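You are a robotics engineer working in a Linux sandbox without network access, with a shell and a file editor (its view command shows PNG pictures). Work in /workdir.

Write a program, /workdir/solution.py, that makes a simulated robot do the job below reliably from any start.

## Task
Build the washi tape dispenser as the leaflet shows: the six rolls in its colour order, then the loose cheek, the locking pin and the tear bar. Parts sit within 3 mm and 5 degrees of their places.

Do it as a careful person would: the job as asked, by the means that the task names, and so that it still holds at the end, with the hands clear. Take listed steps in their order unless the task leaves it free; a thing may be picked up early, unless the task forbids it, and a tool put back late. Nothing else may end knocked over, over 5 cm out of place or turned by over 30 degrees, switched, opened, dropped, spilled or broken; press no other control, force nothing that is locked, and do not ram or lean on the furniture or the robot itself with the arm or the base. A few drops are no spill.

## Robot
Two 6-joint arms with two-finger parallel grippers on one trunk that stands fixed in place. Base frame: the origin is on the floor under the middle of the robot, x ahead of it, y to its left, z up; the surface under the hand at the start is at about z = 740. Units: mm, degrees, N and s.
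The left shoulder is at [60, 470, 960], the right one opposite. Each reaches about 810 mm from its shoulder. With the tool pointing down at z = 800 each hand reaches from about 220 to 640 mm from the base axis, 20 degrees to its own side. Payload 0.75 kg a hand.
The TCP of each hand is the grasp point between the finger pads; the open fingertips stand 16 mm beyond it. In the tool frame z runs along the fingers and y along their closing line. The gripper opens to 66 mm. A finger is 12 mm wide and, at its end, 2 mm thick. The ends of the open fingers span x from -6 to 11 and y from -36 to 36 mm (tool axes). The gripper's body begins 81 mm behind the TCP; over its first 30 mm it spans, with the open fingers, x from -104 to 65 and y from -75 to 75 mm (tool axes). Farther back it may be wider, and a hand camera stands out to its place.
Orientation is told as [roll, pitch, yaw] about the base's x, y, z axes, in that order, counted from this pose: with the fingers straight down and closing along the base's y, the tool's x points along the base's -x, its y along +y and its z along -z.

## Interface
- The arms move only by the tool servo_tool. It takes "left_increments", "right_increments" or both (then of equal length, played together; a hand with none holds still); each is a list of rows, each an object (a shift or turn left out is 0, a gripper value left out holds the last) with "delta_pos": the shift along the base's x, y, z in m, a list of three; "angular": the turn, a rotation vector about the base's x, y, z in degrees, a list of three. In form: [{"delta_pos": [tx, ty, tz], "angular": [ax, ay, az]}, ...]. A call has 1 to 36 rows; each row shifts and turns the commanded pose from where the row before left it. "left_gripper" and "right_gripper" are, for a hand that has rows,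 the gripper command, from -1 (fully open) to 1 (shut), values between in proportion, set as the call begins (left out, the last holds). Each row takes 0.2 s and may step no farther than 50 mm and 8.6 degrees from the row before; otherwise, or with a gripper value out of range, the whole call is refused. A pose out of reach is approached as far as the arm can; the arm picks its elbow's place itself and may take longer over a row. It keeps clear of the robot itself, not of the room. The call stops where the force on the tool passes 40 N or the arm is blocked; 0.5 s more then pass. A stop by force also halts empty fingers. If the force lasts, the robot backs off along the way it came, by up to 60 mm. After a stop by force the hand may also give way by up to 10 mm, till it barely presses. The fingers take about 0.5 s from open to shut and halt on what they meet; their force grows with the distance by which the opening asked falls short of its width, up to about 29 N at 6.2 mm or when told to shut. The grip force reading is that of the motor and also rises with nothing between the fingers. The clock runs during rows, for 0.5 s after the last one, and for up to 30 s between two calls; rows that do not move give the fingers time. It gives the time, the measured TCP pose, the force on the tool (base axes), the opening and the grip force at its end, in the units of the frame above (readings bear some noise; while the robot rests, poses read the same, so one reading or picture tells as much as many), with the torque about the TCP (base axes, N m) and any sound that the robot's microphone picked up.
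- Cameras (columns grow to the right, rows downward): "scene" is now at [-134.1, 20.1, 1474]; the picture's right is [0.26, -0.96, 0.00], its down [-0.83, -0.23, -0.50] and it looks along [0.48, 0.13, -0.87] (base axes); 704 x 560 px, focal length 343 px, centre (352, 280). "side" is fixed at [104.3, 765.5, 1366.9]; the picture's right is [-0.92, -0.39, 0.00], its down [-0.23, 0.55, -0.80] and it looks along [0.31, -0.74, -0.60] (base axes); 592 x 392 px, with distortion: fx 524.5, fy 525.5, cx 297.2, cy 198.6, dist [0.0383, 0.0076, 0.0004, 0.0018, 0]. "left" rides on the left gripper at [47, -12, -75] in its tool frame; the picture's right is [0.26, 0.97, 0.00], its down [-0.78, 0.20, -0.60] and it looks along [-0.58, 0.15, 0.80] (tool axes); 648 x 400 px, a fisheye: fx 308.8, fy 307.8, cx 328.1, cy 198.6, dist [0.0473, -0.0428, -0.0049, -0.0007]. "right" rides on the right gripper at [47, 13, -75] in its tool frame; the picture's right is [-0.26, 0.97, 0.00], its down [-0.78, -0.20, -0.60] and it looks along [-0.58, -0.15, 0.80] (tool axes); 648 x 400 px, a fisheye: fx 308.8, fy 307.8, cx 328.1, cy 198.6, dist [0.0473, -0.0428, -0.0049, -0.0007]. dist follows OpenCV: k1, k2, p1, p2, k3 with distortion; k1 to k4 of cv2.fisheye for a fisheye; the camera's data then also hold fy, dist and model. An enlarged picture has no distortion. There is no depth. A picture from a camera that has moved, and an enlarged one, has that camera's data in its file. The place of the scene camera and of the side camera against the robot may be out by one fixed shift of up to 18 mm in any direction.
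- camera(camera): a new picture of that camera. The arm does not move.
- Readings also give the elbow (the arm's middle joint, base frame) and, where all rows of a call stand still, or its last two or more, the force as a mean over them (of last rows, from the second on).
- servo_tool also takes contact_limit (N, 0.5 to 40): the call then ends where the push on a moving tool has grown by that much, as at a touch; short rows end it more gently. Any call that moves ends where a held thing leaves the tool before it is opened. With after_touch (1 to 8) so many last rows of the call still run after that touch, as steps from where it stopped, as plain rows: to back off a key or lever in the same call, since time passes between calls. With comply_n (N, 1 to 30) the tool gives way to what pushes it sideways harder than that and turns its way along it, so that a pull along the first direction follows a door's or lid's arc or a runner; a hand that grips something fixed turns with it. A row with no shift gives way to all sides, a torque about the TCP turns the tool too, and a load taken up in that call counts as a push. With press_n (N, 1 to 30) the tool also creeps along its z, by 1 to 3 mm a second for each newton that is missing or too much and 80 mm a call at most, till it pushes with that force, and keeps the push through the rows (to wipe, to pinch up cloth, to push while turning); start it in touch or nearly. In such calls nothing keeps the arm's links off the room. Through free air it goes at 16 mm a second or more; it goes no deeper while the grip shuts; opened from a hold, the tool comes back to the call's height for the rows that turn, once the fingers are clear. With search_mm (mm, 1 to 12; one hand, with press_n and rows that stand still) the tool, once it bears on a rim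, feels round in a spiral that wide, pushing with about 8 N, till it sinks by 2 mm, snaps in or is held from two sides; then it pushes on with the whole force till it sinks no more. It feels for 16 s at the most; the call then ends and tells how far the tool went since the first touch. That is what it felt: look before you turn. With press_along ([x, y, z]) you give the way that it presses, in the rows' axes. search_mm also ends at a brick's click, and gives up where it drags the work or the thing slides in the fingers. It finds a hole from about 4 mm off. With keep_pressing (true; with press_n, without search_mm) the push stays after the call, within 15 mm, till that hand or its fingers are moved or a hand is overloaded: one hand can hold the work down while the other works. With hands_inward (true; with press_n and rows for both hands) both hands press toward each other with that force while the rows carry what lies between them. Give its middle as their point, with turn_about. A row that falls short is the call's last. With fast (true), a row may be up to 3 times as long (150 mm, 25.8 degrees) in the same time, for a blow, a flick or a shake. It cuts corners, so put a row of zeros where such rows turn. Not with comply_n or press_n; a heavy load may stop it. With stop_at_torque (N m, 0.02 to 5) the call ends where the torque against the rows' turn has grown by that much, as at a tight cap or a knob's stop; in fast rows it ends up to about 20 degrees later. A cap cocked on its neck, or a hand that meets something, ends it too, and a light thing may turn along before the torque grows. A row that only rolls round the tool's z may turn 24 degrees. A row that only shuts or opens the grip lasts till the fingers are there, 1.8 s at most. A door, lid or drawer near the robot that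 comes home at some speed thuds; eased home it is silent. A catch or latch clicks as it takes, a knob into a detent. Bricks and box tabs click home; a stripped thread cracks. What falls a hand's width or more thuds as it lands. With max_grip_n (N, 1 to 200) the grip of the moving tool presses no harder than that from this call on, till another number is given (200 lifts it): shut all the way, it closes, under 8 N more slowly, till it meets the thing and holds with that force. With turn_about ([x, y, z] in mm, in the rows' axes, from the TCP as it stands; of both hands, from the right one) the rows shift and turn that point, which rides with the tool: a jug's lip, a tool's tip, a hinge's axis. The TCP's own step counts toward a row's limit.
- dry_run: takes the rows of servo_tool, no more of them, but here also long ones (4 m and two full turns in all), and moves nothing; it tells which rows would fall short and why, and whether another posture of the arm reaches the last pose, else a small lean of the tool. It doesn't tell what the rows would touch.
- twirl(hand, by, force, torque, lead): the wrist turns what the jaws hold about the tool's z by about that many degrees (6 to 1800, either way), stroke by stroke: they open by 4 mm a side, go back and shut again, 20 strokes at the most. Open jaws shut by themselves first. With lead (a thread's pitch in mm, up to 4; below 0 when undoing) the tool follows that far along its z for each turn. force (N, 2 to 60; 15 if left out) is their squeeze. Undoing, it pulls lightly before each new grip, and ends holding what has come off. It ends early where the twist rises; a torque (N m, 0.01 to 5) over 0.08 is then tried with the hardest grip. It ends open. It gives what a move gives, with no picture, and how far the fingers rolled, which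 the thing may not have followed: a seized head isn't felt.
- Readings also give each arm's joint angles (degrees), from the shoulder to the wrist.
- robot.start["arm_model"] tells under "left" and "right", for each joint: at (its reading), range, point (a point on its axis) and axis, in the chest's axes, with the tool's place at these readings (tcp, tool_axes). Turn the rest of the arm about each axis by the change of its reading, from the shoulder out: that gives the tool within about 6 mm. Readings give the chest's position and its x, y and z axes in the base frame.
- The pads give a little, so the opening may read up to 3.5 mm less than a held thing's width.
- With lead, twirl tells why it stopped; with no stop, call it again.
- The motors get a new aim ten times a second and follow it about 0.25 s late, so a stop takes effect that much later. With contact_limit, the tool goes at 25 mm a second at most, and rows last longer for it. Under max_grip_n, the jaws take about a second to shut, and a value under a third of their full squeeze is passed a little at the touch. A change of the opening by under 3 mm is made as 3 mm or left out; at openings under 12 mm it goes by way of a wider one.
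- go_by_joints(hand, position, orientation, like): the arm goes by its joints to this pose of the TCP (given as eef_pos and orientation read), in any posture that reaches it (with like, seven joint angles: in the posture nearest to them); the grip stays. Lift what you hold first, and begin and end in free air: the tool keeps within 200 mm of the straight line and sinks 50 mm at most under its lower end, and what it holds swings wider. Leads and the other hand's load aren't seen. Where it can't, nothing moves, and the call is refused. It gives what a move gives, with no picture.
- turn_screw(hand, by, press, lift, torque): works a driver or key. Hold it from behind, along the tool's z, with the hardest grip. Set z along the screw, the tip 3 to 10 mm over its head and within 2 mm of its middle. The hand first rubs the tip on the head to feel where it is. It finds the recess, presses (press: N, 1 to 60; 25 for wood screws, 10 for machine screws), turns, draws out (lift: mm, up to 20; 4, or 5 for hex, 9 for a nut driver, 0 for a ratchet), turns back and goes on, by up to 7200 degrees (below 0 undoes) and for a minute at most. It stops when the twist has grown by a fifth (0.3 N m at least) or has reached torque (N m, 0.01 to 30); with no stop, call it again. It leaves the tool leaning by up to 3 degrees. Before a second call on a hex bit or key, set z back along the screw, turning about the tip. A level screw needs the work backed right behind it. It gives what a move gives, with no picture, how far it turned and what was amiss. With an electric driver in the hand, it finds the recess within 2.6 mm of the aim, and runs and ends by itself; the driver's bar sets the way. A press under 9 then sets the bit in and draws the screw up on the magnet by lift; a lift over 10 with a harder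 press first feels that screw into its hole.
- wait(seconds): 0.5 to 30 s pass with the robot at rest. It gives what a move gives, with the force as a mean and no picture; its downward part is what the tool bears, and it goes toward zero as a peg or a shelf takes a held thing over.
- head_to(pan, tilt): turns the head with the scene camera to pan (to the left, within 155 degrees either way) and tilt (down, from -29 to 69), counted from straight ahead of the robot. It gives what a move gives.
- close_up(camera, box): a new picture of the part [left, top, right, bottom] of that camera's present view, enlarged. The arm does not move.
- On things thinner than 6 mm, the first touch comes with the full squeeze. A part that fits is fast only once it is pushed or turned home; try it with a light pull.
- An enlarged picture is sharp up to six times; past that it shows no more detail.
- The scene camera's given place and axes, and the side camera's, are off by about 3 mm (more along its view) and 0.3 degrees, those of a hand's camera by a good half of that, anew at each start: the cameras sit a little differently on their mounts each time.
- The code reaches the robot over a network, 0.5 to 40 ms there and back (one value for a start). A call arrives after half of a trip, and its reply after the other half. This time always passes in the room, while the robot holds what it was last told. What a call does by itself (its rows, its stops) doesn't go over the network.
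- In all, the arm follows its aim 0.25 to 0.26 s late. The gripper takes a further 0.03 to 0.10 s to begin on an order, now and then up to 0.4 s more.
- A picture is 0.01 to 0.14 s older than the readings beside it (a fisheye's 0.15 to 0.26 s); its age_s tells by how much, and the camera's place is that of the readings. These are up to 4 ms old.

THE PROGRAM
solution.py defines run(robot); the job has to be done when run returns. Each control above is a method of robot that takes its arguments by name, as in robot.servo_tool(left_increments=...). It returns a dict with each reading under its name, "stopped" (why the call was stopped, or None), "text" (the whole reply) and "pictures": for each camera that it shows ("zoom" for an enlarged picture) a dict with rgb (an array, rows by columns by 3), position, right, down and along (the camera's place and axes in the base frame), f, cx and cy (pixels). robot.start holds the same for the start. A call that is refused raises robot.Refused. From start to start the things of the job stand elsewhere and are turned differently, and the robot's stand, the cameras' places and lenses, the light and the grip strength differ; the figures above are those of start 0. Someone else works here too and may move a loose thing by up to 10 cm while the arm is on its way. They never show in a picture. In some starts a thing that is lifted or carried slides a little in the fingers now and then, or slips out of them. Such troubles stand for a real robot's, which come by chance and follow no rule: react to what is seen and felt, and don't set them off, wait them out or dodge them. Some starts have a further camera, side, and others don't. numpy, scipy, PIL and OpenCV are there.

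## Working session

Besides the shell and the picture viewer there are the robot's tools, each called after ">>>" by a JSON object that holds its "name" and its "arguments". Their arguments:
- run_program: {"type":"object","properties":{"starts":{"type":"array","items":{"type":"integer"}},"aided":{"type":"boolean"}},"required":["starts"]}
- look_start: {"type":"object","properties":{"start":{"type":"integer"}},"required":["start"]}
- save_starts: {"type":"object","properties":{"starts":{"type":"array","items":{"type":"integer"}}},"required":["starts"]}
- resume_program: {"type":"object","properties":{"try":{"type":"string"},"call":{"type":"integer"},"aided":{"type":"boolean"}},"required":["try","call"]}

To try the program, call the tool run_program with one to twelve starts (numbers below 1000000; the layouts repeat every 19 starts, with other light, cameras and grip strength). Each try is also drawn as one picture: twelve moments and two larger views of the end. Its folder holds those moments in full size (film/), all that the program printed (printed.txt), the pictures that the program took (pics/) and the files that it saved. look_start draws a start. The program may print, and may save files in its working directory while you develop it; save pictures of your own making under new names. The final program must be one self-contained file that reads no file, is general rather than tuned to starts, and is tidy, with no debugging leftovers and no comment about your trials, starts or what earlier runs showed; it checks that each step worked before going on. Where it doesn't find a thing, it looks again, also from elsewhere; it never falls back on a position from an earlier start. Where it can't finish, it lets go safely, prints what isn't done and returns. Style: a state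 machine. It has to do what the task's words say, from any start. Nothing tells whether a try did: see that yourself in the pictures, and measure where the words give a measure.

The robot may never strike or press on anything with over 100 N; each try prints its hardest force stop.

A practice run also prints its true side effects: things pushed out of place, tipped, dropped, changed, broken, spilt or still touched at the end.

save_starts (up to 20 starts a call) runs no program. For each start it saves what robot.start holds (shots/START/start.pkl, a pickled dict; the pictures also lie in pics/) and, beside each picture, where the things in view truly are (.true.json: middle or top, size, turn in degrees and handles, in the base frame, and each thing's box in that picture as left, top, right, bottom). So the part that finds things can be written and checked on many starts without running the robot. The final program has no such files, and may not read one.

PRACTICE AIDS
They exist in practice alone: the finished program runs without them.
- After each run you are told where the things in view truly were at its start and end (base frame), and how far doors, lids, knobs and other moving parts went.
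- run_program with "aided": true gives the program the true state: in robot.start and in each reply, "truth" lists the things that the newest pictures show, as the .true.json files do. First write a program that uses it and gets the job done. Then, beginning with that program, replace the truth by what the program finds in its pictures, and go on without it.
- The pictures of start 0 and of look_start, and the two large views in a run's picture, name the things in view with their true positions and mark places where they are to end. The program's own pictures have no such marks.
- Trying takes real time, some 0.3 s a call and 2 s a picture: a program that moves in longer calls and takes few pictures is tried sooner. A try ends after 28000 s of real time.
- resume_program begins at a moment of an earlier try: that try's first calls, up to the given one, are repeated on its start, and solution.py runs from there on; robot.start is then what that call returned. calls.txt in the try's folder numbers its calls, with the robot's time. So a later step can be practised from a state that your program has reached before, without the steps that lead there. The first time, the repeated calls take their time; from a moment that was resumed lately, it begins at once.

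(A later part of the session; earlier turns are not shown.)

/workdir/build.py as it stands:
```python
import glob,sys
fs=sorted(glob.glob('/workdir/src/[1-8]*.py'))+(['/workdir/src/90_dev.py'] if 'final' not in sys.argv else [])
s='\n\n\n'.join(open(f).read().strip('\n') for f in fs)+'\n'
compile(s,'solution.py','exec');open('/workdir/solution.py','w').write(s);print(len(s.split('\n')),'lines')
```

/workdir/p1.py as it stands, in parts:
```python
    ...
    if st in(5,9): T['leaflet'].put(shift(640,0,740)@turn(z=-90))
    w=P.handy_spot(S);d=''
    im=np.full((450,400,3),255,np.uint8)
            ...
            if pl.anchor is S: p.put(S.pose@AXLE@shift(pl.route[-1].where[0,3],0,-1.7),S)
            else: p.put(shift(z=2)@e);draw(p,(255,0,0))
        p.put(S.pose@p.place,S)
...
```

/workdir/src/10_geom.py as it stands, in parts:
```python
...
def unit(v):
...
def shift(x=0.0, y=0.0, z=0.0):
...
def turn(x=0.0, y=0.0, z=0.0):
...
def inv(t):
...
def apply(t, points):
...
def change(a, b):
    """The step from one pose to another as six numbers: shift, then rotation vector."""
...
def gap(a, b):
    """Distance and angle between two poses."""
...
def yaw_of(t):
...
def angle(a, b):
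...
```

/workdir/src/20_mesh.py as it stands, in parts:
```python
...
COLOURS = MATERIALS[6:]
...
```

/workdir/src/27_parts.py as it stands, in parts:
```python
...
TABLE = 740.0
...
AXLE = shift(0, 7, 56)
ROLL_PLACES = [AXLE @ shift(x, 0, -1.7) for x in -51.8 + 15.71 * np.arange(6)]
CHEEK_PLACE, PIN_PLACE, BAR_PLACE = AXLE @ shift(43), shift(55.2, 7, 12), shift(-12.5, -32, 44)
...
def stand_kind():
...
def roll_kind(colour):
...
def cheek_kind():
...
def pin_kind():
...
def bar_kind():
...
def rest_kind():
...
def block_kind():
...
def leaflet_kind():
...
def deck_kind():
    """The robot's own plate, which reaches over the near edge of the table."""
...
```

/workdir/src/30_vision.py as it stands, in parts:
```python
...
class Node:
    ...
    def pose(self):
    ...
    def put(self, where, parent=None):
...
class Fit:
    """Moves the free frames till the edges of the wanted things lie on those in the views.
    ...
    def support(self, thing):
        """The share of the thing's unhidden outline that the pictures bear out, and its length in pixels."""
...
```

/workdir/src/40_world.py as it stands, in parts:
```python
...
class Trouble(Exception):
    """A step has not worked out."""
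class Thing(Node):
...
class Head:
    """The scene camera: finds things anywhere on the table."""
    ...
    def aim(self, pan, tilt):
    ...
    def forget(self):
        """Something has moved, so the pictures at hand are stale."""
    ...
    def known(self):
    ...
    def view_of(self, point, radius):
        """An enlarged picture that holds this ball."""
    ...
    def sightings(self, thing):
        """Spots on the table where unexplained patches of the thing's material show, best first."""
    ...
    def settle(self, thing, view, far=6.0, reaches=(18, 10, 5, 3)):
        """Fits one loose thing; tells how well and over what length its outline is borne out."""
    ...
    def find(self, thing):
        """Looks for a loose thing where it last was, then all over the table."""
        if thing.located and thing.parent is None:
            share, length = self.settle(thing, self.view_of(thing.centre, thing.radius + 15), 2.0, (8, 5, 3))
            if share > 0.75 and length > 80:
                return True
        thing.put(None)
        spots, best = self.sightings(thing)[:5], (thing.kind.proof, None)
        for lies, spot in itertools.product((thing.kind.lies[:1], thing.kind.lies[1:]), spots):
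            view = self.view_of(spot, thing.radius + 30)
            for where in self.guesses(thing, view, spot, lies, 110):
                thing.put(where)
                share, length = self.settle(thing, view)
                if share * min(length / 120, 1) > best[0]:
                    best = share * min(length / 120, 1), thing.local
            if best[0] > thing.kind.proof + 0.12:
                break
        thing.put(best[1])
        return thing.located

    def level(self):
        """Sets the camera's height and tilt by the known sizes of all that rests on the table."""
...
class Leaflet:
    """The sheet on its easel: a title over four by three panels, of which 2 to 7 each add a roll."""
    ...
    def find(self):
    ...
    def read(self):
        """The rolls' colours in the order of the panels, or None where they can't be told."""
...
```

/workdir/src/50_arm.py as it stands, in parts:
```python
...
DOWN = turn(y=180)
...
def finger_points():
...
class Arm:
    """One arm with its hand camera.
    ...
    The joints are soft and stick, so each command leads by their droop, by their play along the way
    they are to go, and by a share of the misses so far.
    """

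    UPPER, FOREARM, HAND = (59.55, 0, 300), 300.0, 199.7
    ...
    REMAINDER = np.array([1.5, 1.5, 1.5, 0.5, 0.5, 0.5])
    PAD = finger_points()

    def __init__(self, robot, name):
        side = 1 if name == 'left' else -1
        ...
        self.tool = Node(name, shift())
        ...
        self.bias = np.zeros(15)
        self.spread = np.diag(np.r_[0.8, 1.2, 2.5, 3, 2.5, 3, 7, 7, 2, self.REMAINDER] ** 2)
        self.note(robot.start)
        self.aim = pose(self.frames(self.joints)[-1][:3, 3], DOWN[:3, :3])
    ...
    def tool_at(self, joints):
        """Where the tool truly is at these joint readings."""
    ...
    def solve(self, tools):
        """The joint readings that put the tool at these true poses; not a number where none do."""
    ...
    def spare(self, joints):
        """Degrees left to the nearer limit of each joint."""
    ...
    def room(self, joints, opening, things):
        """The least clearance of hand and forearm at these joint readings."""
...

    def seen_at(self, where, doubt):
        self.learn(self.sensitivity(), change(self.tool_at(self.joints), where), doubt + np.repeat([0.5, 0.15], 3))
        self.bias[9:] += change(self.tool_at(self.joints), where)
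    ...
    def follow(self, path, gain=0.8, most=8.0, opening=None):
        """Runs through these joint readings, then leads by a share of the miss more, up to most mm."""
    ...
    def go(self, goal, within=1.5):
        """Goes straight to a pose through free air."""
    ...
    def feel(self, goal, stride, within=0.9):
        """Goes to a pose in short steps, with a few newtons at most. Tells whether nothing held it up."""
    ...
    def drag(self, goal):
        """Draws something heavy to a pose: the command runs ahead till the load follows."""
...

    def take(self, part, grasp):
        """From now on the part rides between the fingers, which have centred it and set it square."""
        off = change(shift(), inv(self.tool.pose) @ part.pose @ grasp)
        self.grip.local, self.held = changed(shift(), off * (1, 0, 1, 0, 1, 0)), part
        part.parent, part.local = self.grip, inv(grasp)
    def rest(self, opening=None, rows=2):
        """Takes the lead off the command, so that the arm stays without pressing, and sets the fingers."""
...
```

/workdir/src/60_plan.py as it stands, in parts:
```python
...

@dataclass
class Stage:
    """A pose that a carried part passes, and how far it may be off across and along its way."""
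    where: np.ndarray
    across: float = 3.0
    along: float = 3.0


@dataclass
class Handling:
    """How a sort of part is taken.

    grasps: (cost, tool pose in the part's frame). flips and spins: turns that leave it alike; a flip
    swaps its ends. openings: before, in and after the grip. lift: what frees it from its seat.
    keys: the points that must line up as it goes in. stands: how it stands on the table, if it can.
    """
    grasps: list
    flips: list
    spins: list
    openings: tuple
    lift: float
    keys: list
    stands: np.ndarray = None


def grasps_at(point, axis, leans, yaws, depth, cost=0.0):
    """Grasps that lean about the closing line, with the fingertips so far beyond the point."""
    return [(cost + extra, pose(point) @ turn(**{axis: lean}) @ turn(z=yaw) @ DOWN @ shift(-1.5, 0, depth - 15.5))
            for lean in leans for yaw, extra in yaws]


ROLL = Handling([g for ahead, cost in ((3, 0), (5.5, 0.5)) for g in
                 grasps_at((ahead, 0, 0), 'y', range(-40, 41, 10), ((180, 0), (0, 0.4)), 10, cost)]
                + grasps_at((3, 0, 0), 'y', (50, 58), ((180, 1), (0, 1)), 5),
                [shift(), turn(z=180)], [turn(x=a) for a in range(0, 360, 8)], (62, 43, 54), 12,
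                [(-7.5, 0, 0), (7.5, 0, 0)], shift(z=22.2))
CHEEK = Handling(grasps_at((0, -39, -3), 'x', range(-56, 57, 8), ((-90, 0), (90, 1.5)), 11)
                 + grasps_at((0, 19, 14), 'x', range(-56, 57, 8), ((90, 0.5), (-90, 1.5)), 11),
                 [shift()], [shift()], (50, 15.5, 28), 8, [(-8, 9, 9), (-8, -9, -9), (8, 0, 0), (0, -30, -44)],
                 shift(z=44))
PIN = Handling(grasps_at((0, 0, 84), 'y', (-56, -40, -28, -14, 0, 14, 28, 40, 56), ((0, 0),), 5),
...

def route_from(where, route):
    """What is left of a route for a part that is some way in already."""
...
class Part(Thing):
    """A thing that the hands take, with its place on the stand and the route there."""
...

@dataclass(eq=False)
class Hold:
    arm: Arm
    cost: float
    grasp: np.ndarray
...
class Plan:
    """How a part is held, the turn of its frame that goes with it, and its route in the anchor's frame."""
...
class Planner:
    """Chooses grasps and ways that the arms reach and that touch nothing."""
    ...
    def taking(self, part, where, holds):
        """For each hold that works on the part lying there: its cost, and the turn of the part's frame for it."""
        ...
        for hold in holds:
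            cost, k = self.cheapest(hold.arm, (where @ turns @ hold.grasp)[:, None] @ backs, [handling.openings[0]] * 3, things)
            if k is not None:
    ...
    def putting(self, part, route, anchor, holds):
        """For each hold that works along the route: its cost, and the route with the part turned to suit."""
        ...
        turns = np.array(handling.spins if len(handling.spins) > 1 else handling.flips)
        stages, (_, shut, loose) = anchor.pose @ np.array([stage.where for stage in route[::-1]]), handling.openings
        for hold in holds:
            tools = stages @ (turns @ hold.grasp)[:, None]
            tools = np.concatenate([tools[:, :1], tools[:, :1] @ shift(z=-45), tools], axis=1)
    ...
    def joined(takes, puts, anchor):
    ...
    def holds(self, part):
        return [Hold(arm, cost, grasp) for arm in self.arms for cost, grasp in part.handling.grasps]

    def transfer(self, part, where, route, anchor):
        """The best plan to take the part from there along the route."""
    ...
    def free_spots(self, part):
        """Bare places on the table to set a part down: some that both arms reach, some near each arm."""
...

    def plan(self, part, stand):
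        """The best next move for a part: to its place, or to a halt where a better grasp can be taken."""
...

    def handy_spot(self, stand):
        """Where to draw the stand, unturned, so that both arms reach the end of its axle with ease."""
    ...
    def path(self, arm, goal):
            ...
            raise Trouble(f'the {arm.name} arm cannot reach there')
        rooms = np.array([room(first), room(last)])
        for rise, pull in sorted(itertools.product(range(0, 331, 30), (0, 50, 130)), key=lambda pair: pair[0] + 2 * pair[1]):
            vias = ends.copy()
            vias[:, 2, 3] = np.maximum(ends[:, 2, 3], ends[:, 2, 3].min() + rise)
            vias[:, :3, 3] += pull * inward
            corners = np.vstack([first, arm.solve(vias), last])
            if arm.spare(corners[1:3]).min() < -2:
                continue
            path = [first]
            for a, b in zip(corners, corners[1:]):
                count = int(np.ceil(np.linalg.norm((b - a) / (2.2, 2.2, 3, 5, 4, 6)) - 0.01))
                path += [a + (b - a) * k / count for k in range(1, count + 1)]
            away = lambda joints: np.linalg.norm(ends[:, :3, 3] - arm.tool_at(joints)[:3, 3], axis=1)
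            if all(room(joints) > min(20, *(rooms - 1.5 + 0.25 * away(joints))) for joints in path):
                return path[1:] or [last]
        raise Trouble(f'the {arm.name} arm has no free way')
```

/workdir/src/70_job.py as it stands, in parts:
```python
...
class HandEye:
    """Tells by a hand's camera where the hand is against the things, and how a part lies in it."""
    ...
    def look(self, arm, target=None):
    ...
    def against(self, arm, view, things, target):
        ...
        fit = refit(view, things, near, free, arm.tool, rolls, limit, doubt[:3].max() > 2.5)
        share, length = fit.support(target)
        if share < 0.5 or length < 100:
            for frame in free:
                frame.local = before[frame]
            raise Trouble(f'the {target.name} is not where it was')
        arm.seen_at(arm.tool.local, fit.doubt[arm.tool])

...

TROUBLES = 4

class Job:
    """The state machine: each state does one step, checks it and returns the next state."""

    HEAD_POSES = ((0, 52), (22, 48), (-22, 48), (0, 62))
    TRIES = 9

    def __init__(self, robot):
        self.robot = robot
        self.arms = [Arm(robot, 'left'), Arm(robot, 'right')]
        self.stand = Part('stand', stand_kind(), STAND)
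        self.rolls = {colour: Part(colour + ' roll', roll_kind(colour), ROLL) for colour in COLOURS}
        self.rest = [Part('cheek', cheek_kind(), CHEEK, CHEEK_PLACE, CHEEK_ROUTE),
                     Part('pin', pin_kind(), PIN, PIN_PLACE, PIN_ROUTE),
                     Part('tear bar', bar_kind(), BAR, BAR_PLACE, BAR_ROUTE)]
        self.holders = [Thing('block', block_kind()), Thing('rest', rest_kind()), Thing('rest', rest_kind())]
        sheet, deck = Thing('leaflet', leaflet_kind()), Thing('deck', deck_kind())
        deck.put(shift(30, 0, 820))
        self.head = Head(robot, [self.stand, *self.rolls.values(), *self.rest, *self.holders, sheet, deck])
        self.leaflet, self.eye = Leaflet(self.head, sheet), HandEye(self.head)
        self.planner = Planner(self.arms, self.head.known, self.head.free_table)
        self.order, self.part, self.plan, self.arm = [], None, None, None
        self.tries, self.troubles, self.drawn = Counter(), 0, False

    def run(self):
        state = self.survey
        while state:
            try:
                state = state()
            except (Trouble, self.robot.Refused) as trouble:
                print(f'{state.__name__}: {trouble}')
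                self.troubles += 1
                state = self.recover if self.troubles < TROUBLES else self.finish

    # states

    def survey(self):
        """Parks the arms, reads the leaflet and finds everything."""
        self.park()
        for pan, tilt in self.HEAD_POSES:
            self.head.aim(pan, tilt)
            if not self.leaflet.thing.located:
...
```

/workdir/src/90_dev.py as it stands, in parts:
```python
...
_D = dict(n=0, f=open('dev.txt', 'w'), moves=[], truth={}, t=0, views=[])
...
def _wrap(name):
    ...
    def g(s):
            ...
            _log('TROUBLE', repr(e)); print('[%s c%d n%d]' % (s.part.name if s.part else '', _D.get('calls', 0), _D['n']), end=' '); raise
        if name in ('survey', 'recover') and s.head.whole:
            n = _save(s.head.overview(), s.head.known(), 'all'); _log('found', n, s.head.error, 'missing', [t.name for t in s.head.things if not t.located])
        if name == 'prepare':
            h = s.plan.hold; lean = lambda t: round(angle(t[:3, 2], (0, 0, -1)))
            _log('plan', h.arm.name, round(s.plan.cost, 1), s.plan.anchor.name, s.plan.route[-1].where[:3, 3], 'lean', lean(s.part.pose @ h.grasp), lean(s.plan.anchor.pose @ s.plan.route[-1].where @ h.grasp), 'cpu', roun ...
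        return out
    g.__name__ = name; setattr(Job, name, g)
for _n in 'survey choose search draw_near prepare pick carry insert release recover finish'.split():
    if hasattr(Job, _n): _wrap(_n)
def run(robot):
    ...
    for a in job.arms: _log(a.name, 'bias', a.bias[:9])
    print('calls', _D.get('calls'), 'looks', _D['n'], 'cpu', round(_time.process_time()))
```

```bash
cd /workdir && python3 - <<'EOF'
s=open('src/60_plan.py').read()
a=s.index('@dataclass\nclass Stage');b=s.index('def route_from')
s=s[:a]+'''@dataclass
class Stage:
    """A pose that a carried part passes, how far it may be off across and along its way, and the steps to it."""
    where: np.ndarray
    across: float = 3.0
    along: float = 3.0
    stride: float = 6.0


@dataclass(eq=False)
class Hold:
    """A way to hold a part: the tool's pose in the part's frame, and the openings before, in and after the grip."""
    cost: float
    grasp: np.ndarray
    openings: tuple
    arm: Arm = None


@dataclass
class Handling:
    """How a sort of part is taken and set.

    flips and spins: turns that leave it alike; a flip swaps its ends. lift: what frees it from its
    seat. keys: the points that must line up as it goes in. axes: those that must be true in the end.
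    halt: how it is set down on the table, if it can be taken up again from there.
    """
    holds: list
    flips: list
    spins: list
    lift: float
    keys: list
    axes: list
    halt: np.ndarray = None


def holds_at(point, axis, leans, yaws, depth, openings, cost=0.0):
    """Holds that lean about the closing line, with the fingertips so far beyond the point."""
    return [Hold(cost + extra, pose(point) @ turn(**{axis: lean}) @ turn(z=yaw) @ DOWN @ shift(-1.5, 0, depth - 15.5), openings)
            for lean in leans for yaw, extra in yaws]


ROLL = Handling(holds_at((3, 0, 0), 'y', range(-40, 41, 10), ((180, 0), (0, 0.4)), 10, (62, 43, 54))
                + holds_at((5.5, 0, 0), 'y', range(-40, 41, 10), ((180, 0), (0, 0.4)), 10, (62, 43, 54), 0.5)
                + holds_at((3, 0, 0), 'y', (50, 58), ((180, 0), (0, 0)), 5, (62, 43, 54), 1),
                [shift(), turn(z=180)], [turn(x=a) for a in range(0, 360, 8)], 12, [(-7.5, 0, 0), (7.5, 0, 0)], [0],
                shift(z=22.2))
CHEEK = Handling(holds_at((0, -39, -3), 'x', range(-56, 57, 8), ((-90, 0), (90, 1.5)), 11, (50, 15.5, 28))
                 + holds_at((0, 19, 14), 'x', range(-56, 57, 8), ((90, 0.5), (-90, 1.5)), 11, (50, 15.5, 28))
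                 + holds_at((3, 1.5, 11), 'y', (45, 55), ((180, 0), (0, 0)), 5, (66, 56.5, 66), 3)
                 + holds_at((-3, 1.5, 11), 'y', (-45, -55), ((180, 0), (0, 0)), 5, (66, 56.5, 66), 3),
                 [shift()], [shift()], 8, [(-8, 9, 9), (-8, -9, -9), (8, 0, 0), (0, -30, -44)], [0, 2], shift(z=44))
PIN = Handling(holds_at((0, 0, 84), 'y', range(-42, 43, 14), ((0, 0),), 5, (44, 14, 30))
               + holds_at((0, 0, 84), 'y', (-56, -48, 48, 56), ((0, 0),), 3.5, (44, 14, 30)),
               [shift()], [turn(z=a) for a in range(0, 360, 10)], 30, [(0, 0, 0), (0, 0, 40)], [2],
               shift(z=3) @ turn(y=86.2) @ shift(z=-46))
BAR = Handling([hold for x in (-20, 0, 20) for hold in
                holds_at((x, 0, 26), 'y', range(-40, 41, 10), ((0, 0),), 8, (40, 3.6, 14), abs(x) / 50)],
               [shift(), turn(z=180)], [shift()], 14, [(-60, 0, 6), (60, 0, 6), (0, 0, 26)], [0, 2])
STAND = Handling([replace(hold, grasp=AXLE @ turn(x=a) @ hold.grasp) for a in range(-30, 31, 15) for hold in
                  holds_at((-3, 0, 0), 'y', range(-30, 41, 10), ((180, 0), (0, 0.2)), 10, (56, 26.7, 56))],
                 [shift()], [shift()], 0, [], [])


def roll_route(x):
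    """Over the tenon and along the axle, to this place on it."""
    stages = [Stage(AXLE @ shift(88, 0, 46)), Stage(AXLE @ shift(84), 2.0, stride=12), Stage(AXLE @ shift(47), 1.5, stride=8)]
    if x < 15:
        stages.append(Stage(AXLE @ shift(x + 10, 0, -0.4), 1.8, stride=8))
    return stages + [Stage(AXLE @ shift(x, 0, -0.8), 1.8, 1.1)]


# Rolls that follow push the earlier ones inward rather than outward, so the last ones are set a little short.
ROLL_LEADS = (-0.3, -0.3, 0, 0.3, 0.8, 1.0)
CHEEK_ROUTE = [Stage(AXLE @ shift(100, 0, 30)), Stage(AXLE @ shift(83, 0, 0.7), 1.2), Stage(AXLE @ shift(68, 0, 0.3), 1.8),
               Stage(AXLE @ shift(50, 0, 0.3), 1.8), Stage(AXLE @ shift(42, 0, 0.3), 2.2, 1.8)]
PIN_ROUTE = [Stage(PIN_PLACE @ shift(14, 0, 80)), Stage(PIN_PLACE @ shift(1.5, 0, 64), 1.6),
             Stage(PIN_PLACE @ shift(0.3, 0, 57), 1.1, 1.5), Stage(PIN_PLACE @ shift(z=44), 2.0),
             Stage(PIN_PLACE @ shift(z=22), 2.5), Stage(PIN_PLACE @ shift(z=1.5), 3.0, 2.0)]
BAR_ROUTE = [Stage(BAR_PLACE @ shift(0, -8, 50)), Stage(BAR_PLACE @ shift(z=23), 1.6, stride=9), Stage(BAR_PLACE @ shift(z=15), 1.2, 1.5),
             Stage(BAR_PLACE @ shift(z=6), 2.0), Stage(BAR_PLACE @ shift(z=0.5), 2.2, 1.5)]


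def route_down(where):
    """Straight down till the part rests."""
    return [Stage(shift(z=30) @ where, 9, 9), Stage(shift(z=-1) @ where, 9, 9)]


'''+s[b:]
a=s.index('@dataclass(eq=False)\nclass Hold:\n    arm: Arm\n');b=s.index('@dataclass\nclass Plan')
s=s[:a]+s[b:]
s=s.replace("[handling.openings[0]] * 3","hold.openings[:1] * 3")
s=s.replace('''        stages, (_, shut, loose) = anchor.pose @ np.array([stage.where for stage in route[::-1]]), handling.openings
        for hold in holds:
''','''        stages = anchor.pose @ np.array([stage.where for stage in route[::-1]])
        for hold in holds:
            _, shut, loose = hold.openings
''')
s=s.replace("[Hold(arm, cost, grasp) for arm in self.arms for cost, grasp in part.handling.grasps]","[replace(hold, arm=arm) for arm in self.arms for hold in part.handling.holds]")
a=s.index('    def plan(self');b=s.index('    def handy_spot')
s=s[:a]+'''    def plan(self, part, stand, held=None):
        """The best next move for a part: to its place, or to a halt where a better hold can be taken."""
        if part.parent is stand:
            return self.transfer(part, part.pose, route_from(part.local, part.route), stand)
        holds = self.holds(part)
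        takes = {held: (0.0, shift())} if held else self.taking(part, part.pose, holds)
        best = self.joined(takes, self.putting(part, part.route, stand, takes), stand)
        if part.handling is ROLL and best.cost > 3:
            x = min(part.place[0, 3] + 28, 29)
            first = self.joined(takes, self.putting(part, roll_route(x), stand, takes), stand)
            there = AXLE @ shift(x, 0, -1.7)
            cost = 2 + first.cost + self.transfer(part, stand.pose @ there, route_from(there, part.route), stand).cost
            best = replace(first, cost=cost) if cost < best.cost else best
        if part.handling.halt is not None and best.cost > 8:
            puts = self.putting(part, part.route, stand, holds)
            easy = lambda found: sorted(found, key=lambda hold: hold.cost + found[hold][0])[:12]
            for spot, yaw in itertools.product(self.free_spots(part), range(0, int(part.kind.period), 30)):
                there = spot @ turn(z=yaw) @ part.handling.halt
                cost = 7 + self.joined(self.taking(part, there, easy(puts)), puts, stand).cost
                if cost < best.cost:
                    first = self.joined(takes, self.putting(part, route_down(there), self.table, easy(takes)), self.table)
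                    best = replace(first, cost=cost + first.cost) if cost + first.cost < best.cost else best
        return best

    def setting_down(self, part, held):
        """The best plan to lay a held part on the table, in any way that it can lie there."""
        takes = {held: (0.0, shift())}
        return min((self.joined(takes, self.putting(part, route_down(spot @ turn(z=yaw) @ lie), self.table, takes), self.table)
                    for spot in self.free_spots(part) for yaw in range(0, 360, 45) for lie in part.handling.lies),
                   key=lambda plan: plan.cost, default=Plan(np.inf))

'''.replace('''    def setting_down(self, part, held):
        """The best plan to lay a held part on the table, in any way that it can lie there."""
        takes = {held: (0.0, shift())}
        return min((self.joined(takes, self.putting(part, route_down(spot @ turn(z=yaw) @ lie), self.table, takes), self.table)
                    for spot in self.free_spots(part) for yaw in range(0, 360, 45) for lie in part.handling.lies),
                   key=lambda plan: plan.cost, default=Plan(np.inf))
''','''    def setting_down(self, part, held):
        """The best plan to set a held part on the table as it hangs."""
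        hanging = pose(-part.pose[:3, :3] @ part.middle, part.pose[:3, :3])
        hanging[2, 3] -= apply(hanging, part.mesh.points)[:, 2].min()
        takes = {held: (0.0, shift())}
        routes = [route_down(spot @ turn(z=yaw) @ hanging) for spot in self.free_spots(part) for yaw in range(0, 360, 45)]
        return min((self.joined(takes, self.putting(part, route, self.table, takes), self.table) for route in routes),
                   key=lambda plan: plan.cost, default=Plan(np.inf))
''')+s[b:]
a=s.index('        rooms = np.array([room(first), room(last)])')
s=s[:a]+'''        rooms = np.array([room(first), room(last)])
        away = lambda joints: np.linalg.norm(ends[:, :3, 3] - arm.tool_at(joints)[:3, 3], axis=1)
        detours = sorted(itertools.product(range(0, 331, 30), (0, 50, 130)), key=lambda pair: pair[0] + 2 * pair[1])
        for margin, (rise, pull) in itertools.product((20, 11, 4), detours):
            vias = ends.copy()
            vias[:, 2, 3] = np.maximum(ends[:, 2, 3], ends[:, 2, 3].min() + rise)
            vias[:, :3, 3] += pull * inward
            corners = np.vstack([first, arm.solve(vias), last])
            if arm.spare(corners[1:3]).min() < -2:
                continue
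            path = [first]
            for a, b in zip(corners, corners[1:]):
                count = int(np.ceil(np.linalg.norm((b - a) / (2.2, 2.2, 3, 5, 4, 6)) - 0.01))
                path += [a + (b - a) * k / count for k in range(1, count + 1)]
            if all(room(joints) > min(margin, *(rooms - 1.5 + margin / 80 * away(joints))) for joints in path):
                return path[1:] or [last]
        raise Trouble(f'the {arm.name} arm has no free way')
'''
open('src/60_plan.py','w').write(s)

s=open('src/50_arm.py').read()
s=s.replace("        self.spread = np.diag(np.r_[0.8, 1.2, 2.5, 3, 2.5, 3, 7, 7, 2, self.REMAINDER] ** 2)\n","        self.spread = self.UNKNOWN.copy()\n")
s=s.replace("    PAD = finger_points()","    UNKNOWN = np.diag(np.r_[0.8, 1.2, 2.5, 3, 2.5, 3, 7, 7, 2, REMAINDER] ** 2)\n    PAD = finger_points()")
s=s.replace('''    def seen_at(self, where, doubt):
''','''    def mistrust(self):
        """What was learned may have come from a thing that had been moved."""
        self.spread += self.UNKNOWN / 3

    def seen_at(self, where, doubt):
''')
open('src/50_arm.py','w').write(s)

s=open('src/40_world.py').read()
a=s.index('        if thing.located and thing.parent is None:');b=s.index('        for lies, spot in')
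s=s[:a]+'''        best = thing.kind.proof, None
        if thing.located and thing.parent is None:
            share, length = self.settle(thing, self.view_of(thing.centre, thing.radius + 15), 2.0, (8, 5, 3))
            if share > thing.kind.proof + 0.07 and length > 80:
                return True
            best = max(best, (share * min(length / 120, 1), thing.local), key=lambda item: item[0])
        thing.put(None)
        spots = self.sightings(thing)[:5]
'''+s[b:]
open('src/40_world.py','w').write(s)

s=open('src/70_job.py').read()
s=s.replace('''        share, length = fit.support(target)
        if share < 0.5 or length < 100:
''','''        surprise = np.linalg.norm(change(before[arm.tool], arm.tool.local) / (doubt + np.repeat([1.0, 0.3], 3)))
        if fit.support(target)[0] < 0.5 or sum(fit.support(thing)[1] for thing in near) < 150 or surprise > 5:
''')
s=s.replace('''                frame.local = before[frame]
            raise''','''                frame.local = before[frame]
            arm.mistrust()
            raise''')
a=s.index('class Job:')
s=s[:a]+'''class Job:
    """The state machine: each state does one step, checks it and returns the next state."""

    HEAD_POSES = ((0, 52), (22, 48), (-22, 48), (0, 62))
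    TRIES = 8

    def __init__(self, robot):
        self.robot = robot
        self.arms = [Arm(robot, 'left'), Arm(robot, 'right')]
        self.stand = Part('stand', stand_kind(), STAND)
        self.rolls = {colour: Part(colour + ' roll', roll_kind(colour), ROLL) for colour in COLOURS}
        self.rest = [Part('cheek', cheek_kind(), CHEEK, CHEEK_PLACE, CHEEK_ROUTE),
                     Part('pin', pin_kind(), PIN, PIN_PLACE, PIN_ROUTE),
                     Part('tear bar', bar_kind(), BAR, BAR_PLACE, BAR_ROUTE)]
        self.holders = [Thing('block', block_kind()), Thing('rest', rest_kind()), Thing('rest', rest_kind())]
        sheet, deck = Thing('leaflet', leaflet_kind()), Thing('deck', deck_kind())
        deck.put(shift(30, 0, 820))
        self.head = Head(robot, [self.stand, *self.rolls.values(), *self.rest, *self.holders, sheet, deck])
        self.leaflet, self.eye = Leaflet(self.head, sheet), HandEye(self.head)
        self.planner = Planner(self.arms, self.head.known, self.head.free_table)
        self.order, self.part, self.plan, self.arm = [], None, None, None
        self.done, self.tries, self.troubles = set(), Counter(), 0
        self.trail = []

    def run(self):
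        state = self.survey
        while state:
            try:
                state = state()
            except (Trouble, self.robot.Refused) as trouble:
                print(f'{state.__name__}: {trouble}')
                self.troubles += 1
                state = self.recover if self.troubles < TROUBLES + 3 else self.finish

    # states

    def survey(self):
        """Parks the arms, reads the leaflet and finds everything."""
        self.park()
        for pan, tilt in self.HEAD_POSES:
            self.head.aim(pan, tilt)
            if not self.leaflet.thing.located:
                self.leaflet.find()
            for group in self.groups():
                self.find_loose(group)
                self.head.level()
            colours = self.leaflet.read() if self.leaflet.thing.located else None
            if colours and self.stand.located:
                break
        else:
            print('The stand or the leaflet is not to be found.')
            return self.finish
        for colour, place, lead in zip(colours, ROLL_PLACES, ROLL_LEADS):
            self.rolls[colour].place, self.rolls[colour].route = place, roll_route(place[0, 3] + lead)
        self.order = [self.rolls[colour] for colour in colours] + self.rest
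        return self.choose

    def choose(self):
        """Checks the table and the stand, and picks the first part that isn't in its place."""
        self.inspect()
        self.done = {part for part in self.order if self.seated(part, 4.0 if part in self.done or self.tries[part] > 3 else 2.3)}
        self.part = next((part for part in self.order if part not in self.done), None)
        if self.part is None or self.tries[self.part] >= self.TRIES or self.troubles >= TROUBLES:
            return self.finish
        self.tries[self.part] += 1
        if not self.part.located:
            return self.search
        return self.prepare if self.mounted() or self.tries[self.stand] >= 3 else self.draw_near

    def search(self):
        """Looks for a missing part again, with the head turned elsewhere."""
        for pan, tilt in self.HEAD_POSES[1:] + self.HEAD_POSES[:1]:
            self.head.aim(pan, tilt)
            if not self.part.located:
                self.head.find(self.part)
        if not self.part.located:
            raise Trouble(f'the {self.part.name} is not to be found')
        return self.prepare

    def draw_near(self):
        """If the empty stand is hard to reach, draws it by its axle to where both arms work on it with ease."""
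        stand, spot = self.stand, self.planner.handy_spot(self.stand)
        if spot is None:
            return self.prepare
        hold = self.planner.transfer(stand, stand.pose, [Stage(stand.pose), Stage(spot)], self.planner.table).hold
        if hold is None:
            return self.prepare
        self.tries.update({stand: 1, self.part: -1})
        self.arm = arm = hold.arm
        self.grasp(stand, hold)
        grasp = inv(stand.pose) @ arm.tool.pose
        arm.drag(spot @ grasp)
        stand.put(shift(*(arm.tool.pose @ inv(grasp))[:2, 3], TABLE) @ turn(z=yaw_of(spot)))
        self.let_go(hold.openings[2])
        self.park()
        return self.choose

    def prepare(self):
        self.plan = self.planner.plan(self.part, self.stand)
        if self.plan.hold is None:
            raise Trouble(f'no arm can take the {self.part.name}')
        self.arm = self.plan.hold.arm
        self.part.local = self.part.local @ self.plan.relabel
        return self.pick

    def pick(self):
        arm, part = self.arm, self.part
        self.grasp(part, self.plan.hold)
        seat, on_stand = arm.tool.pose, part.parent is self.stand
        if not on_stand and not arm.feel(shift(z=part.handling.lift) @ seat, 6, 2.2):
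            arm.feel(seat, 6, 2.2)
            raise Trouble(f'the {part.name} does not come free')
        arm.take(part, self.plan.hold.grasp, seat)
        self.check_grip()
        self.eye.look(arm)
        return self.insert if on_stand else self.carry

    def carry(self):
        arm, plan = self.arm, self.plan
        arm.follow(self.planner.path(arm, self.tool_for(plan.route[0])))
        self.check_grip()
        self.eye.look(arm, self.stand if plan.anchor is self.stand else None)
        return self.insert

    def insert(self):
        """Leads the part from stage to stage; where it is held up, it goes one stage back."""
        route, k, setbacks = self.plan.route, 1, 0
        while k < len(route):
            self.trail = route[:k]
            if self.bring(route[k]):
                k += 1
            else:
                k, setbacks = max(k - 1, 0), setbacks + 1
                if setbacks > 4:
                    raise Trouble(f'the {self.part.name} does not go in')
        return self.release

    def release(self):
        self.part.put(self.part.pose, self.stand if self.plan.anchor is self.stand else None)
        self.let_go(self.plan.hold.openings[2])
        self.park()
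        return self.choose

    def recover(self):
        """After a step that failed: backs the hand out, with the part if it still has it, and parks."""
        arm = self.arm
        if arm and arm.held:
            trail, self.trail = self.trail, []
            if self.part.parent is self.stand or (trail and trail[0].where is not self.plan.route[0].where):
                return self.release
            for stage in trail[::-1]:
                if not arm.feel(self.tool_for(stage), stage.stride, 2.2):
                    return self.release
        elif arm:
            self.let_go(max(arm.opening + 10, 40))
        self.park()
        return self.resume if arm and arm.held else self.choose if self.order else self.survey

    def resume(self):
        """Plans anew for the part in the hand; after several tries it is set down, to be taken afresh."""
        arm, part = self.arm, self.part
        self.check_grip()
        self.tries[part] += 1
        self.plan = replace(self.plan, cost=np.inf)
        held = lambda: replace(self.plan.hold, grasp=inv(part.pose) @ arm.tool.pose)
        if self.tries[part] % 4 and self.tries[part] < self.TRIES and self.troubles < TROUBLES:
            self.inspect()
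            self.eye.look(arm)
            plan = self.planner.plan(part, self.stand, held())
            if plan.hold:
                self.plan = plan
                return self.carry
        plan = self.planner.setting_down(part, held())
        if plan.hold is None:
            raise Trouble(f'there is no room to set the {part.name} down')
        self.plan = plan
        arm.follow(self.planner.path(arm, self.tool_for(plan.route[0])))
        arm.feel(self.tool_for(plan.route[1]), 5)
        return self.release

    def finish(self):
        for arm in self.arms:
            if arm.held:
                arm.rest(66, 4)
        missing = [part.name for part in self.order if not self.seated(part, 3.0)] if self.order else ['all parts']
        print('Not in place: ' + ', '.join(missing) if missing else 'The dispenser is built.')

    # steps that the states share

    def park(self):
        for arm in self.arms:
            if gap(arm.tool.pose, arm.home)[0] > 40:
                arm.follow(self.planner.path(arm, arm.home))

    def mounted(self):
        return [part for part in self.order if part.parent is self.stand]

    def groups(self):
        """The things in the order in which they are best found."""
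        (cheek, pin, bar), (block, *rests) = self.rest, self.holders
        return [*self.rolls.values(), cheek], [self.stand, block], [pin, bar, *rests]

    def find_loose(self, things):
        for thing in things:
            if thing.parent is None:
                self.head.find(thing)

    def inspect(self):
        """Measures the stand and the parts on it, then all else; a part that isn't seen on the stand counts as loose."""
        stand, mounted = self.stand, self.mounted()
        self.head.forget()
        if not self.head.find(stand):
            raise Trouble('the stand is not to be found')
        free = {stand: stand.slack(), **{part: part.slack(0.4 if part in self.done else 2.0) for part in mounted}}
        fit = Fit([self.head.view_of(stand.centre, 115)], self.head.known(), [stand] + mounted, free, (10, 6, 4, 3))
        for part in mounted:
            if fit.support(part)[0] < 0.4 and part not in self.done:
                part.put(None)
        self.find_loose(thing for group in self.groups() for thing in group if thing is not stand)

    def seated(self, part, within):
        if part.parent is not self.stand:
            return False
        tilt = max(90 - abs(90 - angle(part.local[:3, k], part.place[:3, k])) for k in part.handling.axes)
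        return np.linalg.norm(apply(part.local, part.middle) - apply(part.place, part.middle)) < within and tilt < 2 * within

    def grasp(self, part, hold):
        """Comes up to the part, looking twice, and shuts the fingers on it."""
        arm, (wide, width, _) = hold.arm, hold.openings
        far, near = (hold.grasp @ shift(z=-back) for back in self.planner.LOOK)
        arm.follow(self.planner.path(arm, part.pose @ far), opening=wide)
        self.eye.look(arm, part)
        arm.go(part.pose @ near, 2.5)
        self.eye.look(arm, part)
        if not arm.feel(part.pose @ hold.grasp, 6):
            raise Trouble(f'the fingers are held up at the {part.name}')
        arm.rest(0, 5)
        if abs(arm.opening - width) > 1.5 + 0.08 * width:
            raise Trouble(f'the fingers have not got the {part.name}')

    def check_grip(self):
        """A part that has slipped out may have stayed on the stand; the next inspection tells."""
        arm, part = self.arm, self.part
        if arm.opening < 0.5 * self.plan.hold.openings[1]:
            if len(self.trail) > 1 and self.plan.anchor is self.stand:
                part.put(part.pose, self.stand)
            else:
                part.put(None)
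            arm.held = None
            raise Trouble(f'the {part.name} has left the fingers')

    def tool_for(self, stage):
        return self.plan.anchor.pose @ stage.where @ inv(self.part.pose) @ self.arm.tool.pose

    def bring(self, stage):
        """Moves the held part to a stage and looks, till it is there; tells whether it got there."""
        arm, part, anchor = self.arm, self.part, self.plan.anchor
        before, last = (anchor.pose @ s.where for s in self.plan.route[-2:])
        way = unit(last[:3, 3] - before[:3, 3])
        for slack in (1.0, 1.0, 1.3, 1.7):
            free = arm.feel(self.tool_for(stage), stage.stride, 0.6 * min(stage.across, stage.along, 3) + 0.2)
            self.check_grip()
            self.eye.look(arm, anchor if anchor is self.stand else None)
            miss = apply(part.pose, part.handling.keys) - apply(anchor.pose @ stage.where, part.handling.keys)
            along, across = (miss @ way).mean(), np.linalg.norm(np.cross(miss, way), axis=1).max()
            if abs(along) < slack * stage.along and across < slack * stage.across:
                return True
            if not free and along < -stage.along and slack > 1:
                break
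        return False

    def let_go(self, opening):
        """Opens the fingers and draws them back along themselves."""
        arm, start = self.arm, self.arm.tool.pose
        arm.held, self.arm, self.trail = None, None, []
        arm.rest(opening, 4)
        if gap(start, arm.home)[0] > 40:
            arm.feel(start @ shift(z=-21), 7, 2.2)
            arm.go(start @ shift(z=-45), 5)


def run(robot):
    Job(robot).run()
'''
s=s.replace('''            if self.part.parent is self.stand or (trail and trail[0].where is not self.plan.route[0].where):
                return self.release
''','''            if self.plan.route[0].where[2, 3] < AXLE[2, 3] + 10 and self.plan.anchor is self.stand:
                return self.release
''')
s=s.replace("        self.plan = replace(self.plan, cost=np.inf)\n","")
open('src/70_job.py','w').write(s)
s=open('src/50_arm.py').read()
s=s.replace('''    def take(self, part, grasp):
        """From now on the part rides between the fingers, which have centred it and set it square."""
        off = change(shift(), inv(self.tool.pose) @ part.pose @ grasp)
''','''    def take(self, part, grasp, seat):
        """The part rides between the fingers, which have centred it and set it square when the tool was at seat."""
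        off = change(shift(), inv(seat) @ part.pose @ grasp)
''')
open('src/50_arm.py','w').write(s)
EOF
grep -n "route\[0\].where\[2" src/70_job.py
```

```text
223:            if self.plan.route[0].where[2, 3] < AXLE[2, 3] + 10 and self.plan.anchor is self.stand:
```

```bash
cd /workdir && python3 - <<'EOF'
s=open('src/70_job.py').read()
s=s.replace('''        arm = self.arm
        if arm and arm.held:
            trail, self.trail = self.trail, []
            if self.plan.route[0].where[2, 3] < AXLE[2, 3] + 10 and self.plan.anchor is self.stand:
                return self.release
            for stage in trail[::-1]:
                if not arm.feel(self.tool_for(stage), stage.stride, 2.2):
                    return self.release
''','''        arm = self.arm
        if arm and arm.held and self.gripped():
            trail, self.trail = self.trail, []
            if self.nudging or not all(arm.feel(self.tool_for(stage), stage.stride, 2.2) for stage in trail[::-1]):
                return self.release
''')
s=s.replace("        self.trail = []\n\n    def run","        self.trail, self.nudging = [], False\n\n    def run")
s=s.replace("        self.arm = self.plan.hold.arm\n","        self.arm, self.nudging = self.plan.hold.arm, self.part.parent is self.stand\n")
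s=s.replace("seat, on_stand = arm.tool.pose, part.parent is self.stand","seat = arm.tool.pose").replace("not on_stand and","not self.nudging and").replace("if on_stand else","if self.nudging else")
a=s.index('    def check_grip');b=s.index('    def tool_for')
s=s[:a]+'''    def gripped(self):
        """Whether the part is still held. If it slipped out at the stand, it may have stayed there."""
        arm, part = self.arm, self.part
        if arm.opening > 0.5 * self.plan.hold.openings[1]:
            return True
        if self.plan.anchor is self.stand and (self.nudging or len(self.trail) > 1):
            part.put(part.pose, self.stand)
        else:
            part.put(None)
        arm.held = None
        return False

    def check_grip(self):
        if not self.gripped():
            raise Trouble(f'the {self.part.name} has left the fingers')

'''+s[b:]
s=s.replace("TROUBLES = 4","TROUBLES = 6")
open('src/70_job.py','w').write(s)
s=open('src/90_dev.py').read()
s=s.replace("release recover finish","release recover resume finish")
s=s.replace("if name in ('survey', 'recover') and s.head.whole:","if name == 'survey' or name == 'choose' and _D.get('was') == 'recover':")
s=s.replace("        if name == 'prepare':","        _D['was'] = name\n        if name == 'prepare' or name == 'resume':")
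s=s.replace("            h = s.plan.hold; lean","            h = s.plan.hold; loc = s.part.located; lean").replace("lean(s.part.pose @ h.grasp),","loc and lean(s.part.pose @ h.grasp),")
s=s.replace("    print('calls',","    _pickle.dump({t.name: t.pose for t in job.head.known()}, open('end.pkl', 'wb'))\n    print('calls',")
open('src/90_dev.py','w').write(s)
s=open('p1.py').read()
s=s.replace("w=P.handy_spot(S);d=''","w=P.handy_spot(S) if os.environ.get('DRAW') else None;d=[round(np.linalg.norm(apply(S.pose,p)[:2]-a.shoulder[:2])) for a in arms for p in((88,7,0),(30,-32,0))]")
s=s.replace("else: p.put(shift(z=2)@e)","else: p.put(shift(z=1)@e)")
open('p1.py','w').write(s)
EOF
python3 build.py; (python3 p1.py > p1_nodraw.txt 2>&1 &)
```

```text
1771 lines
```

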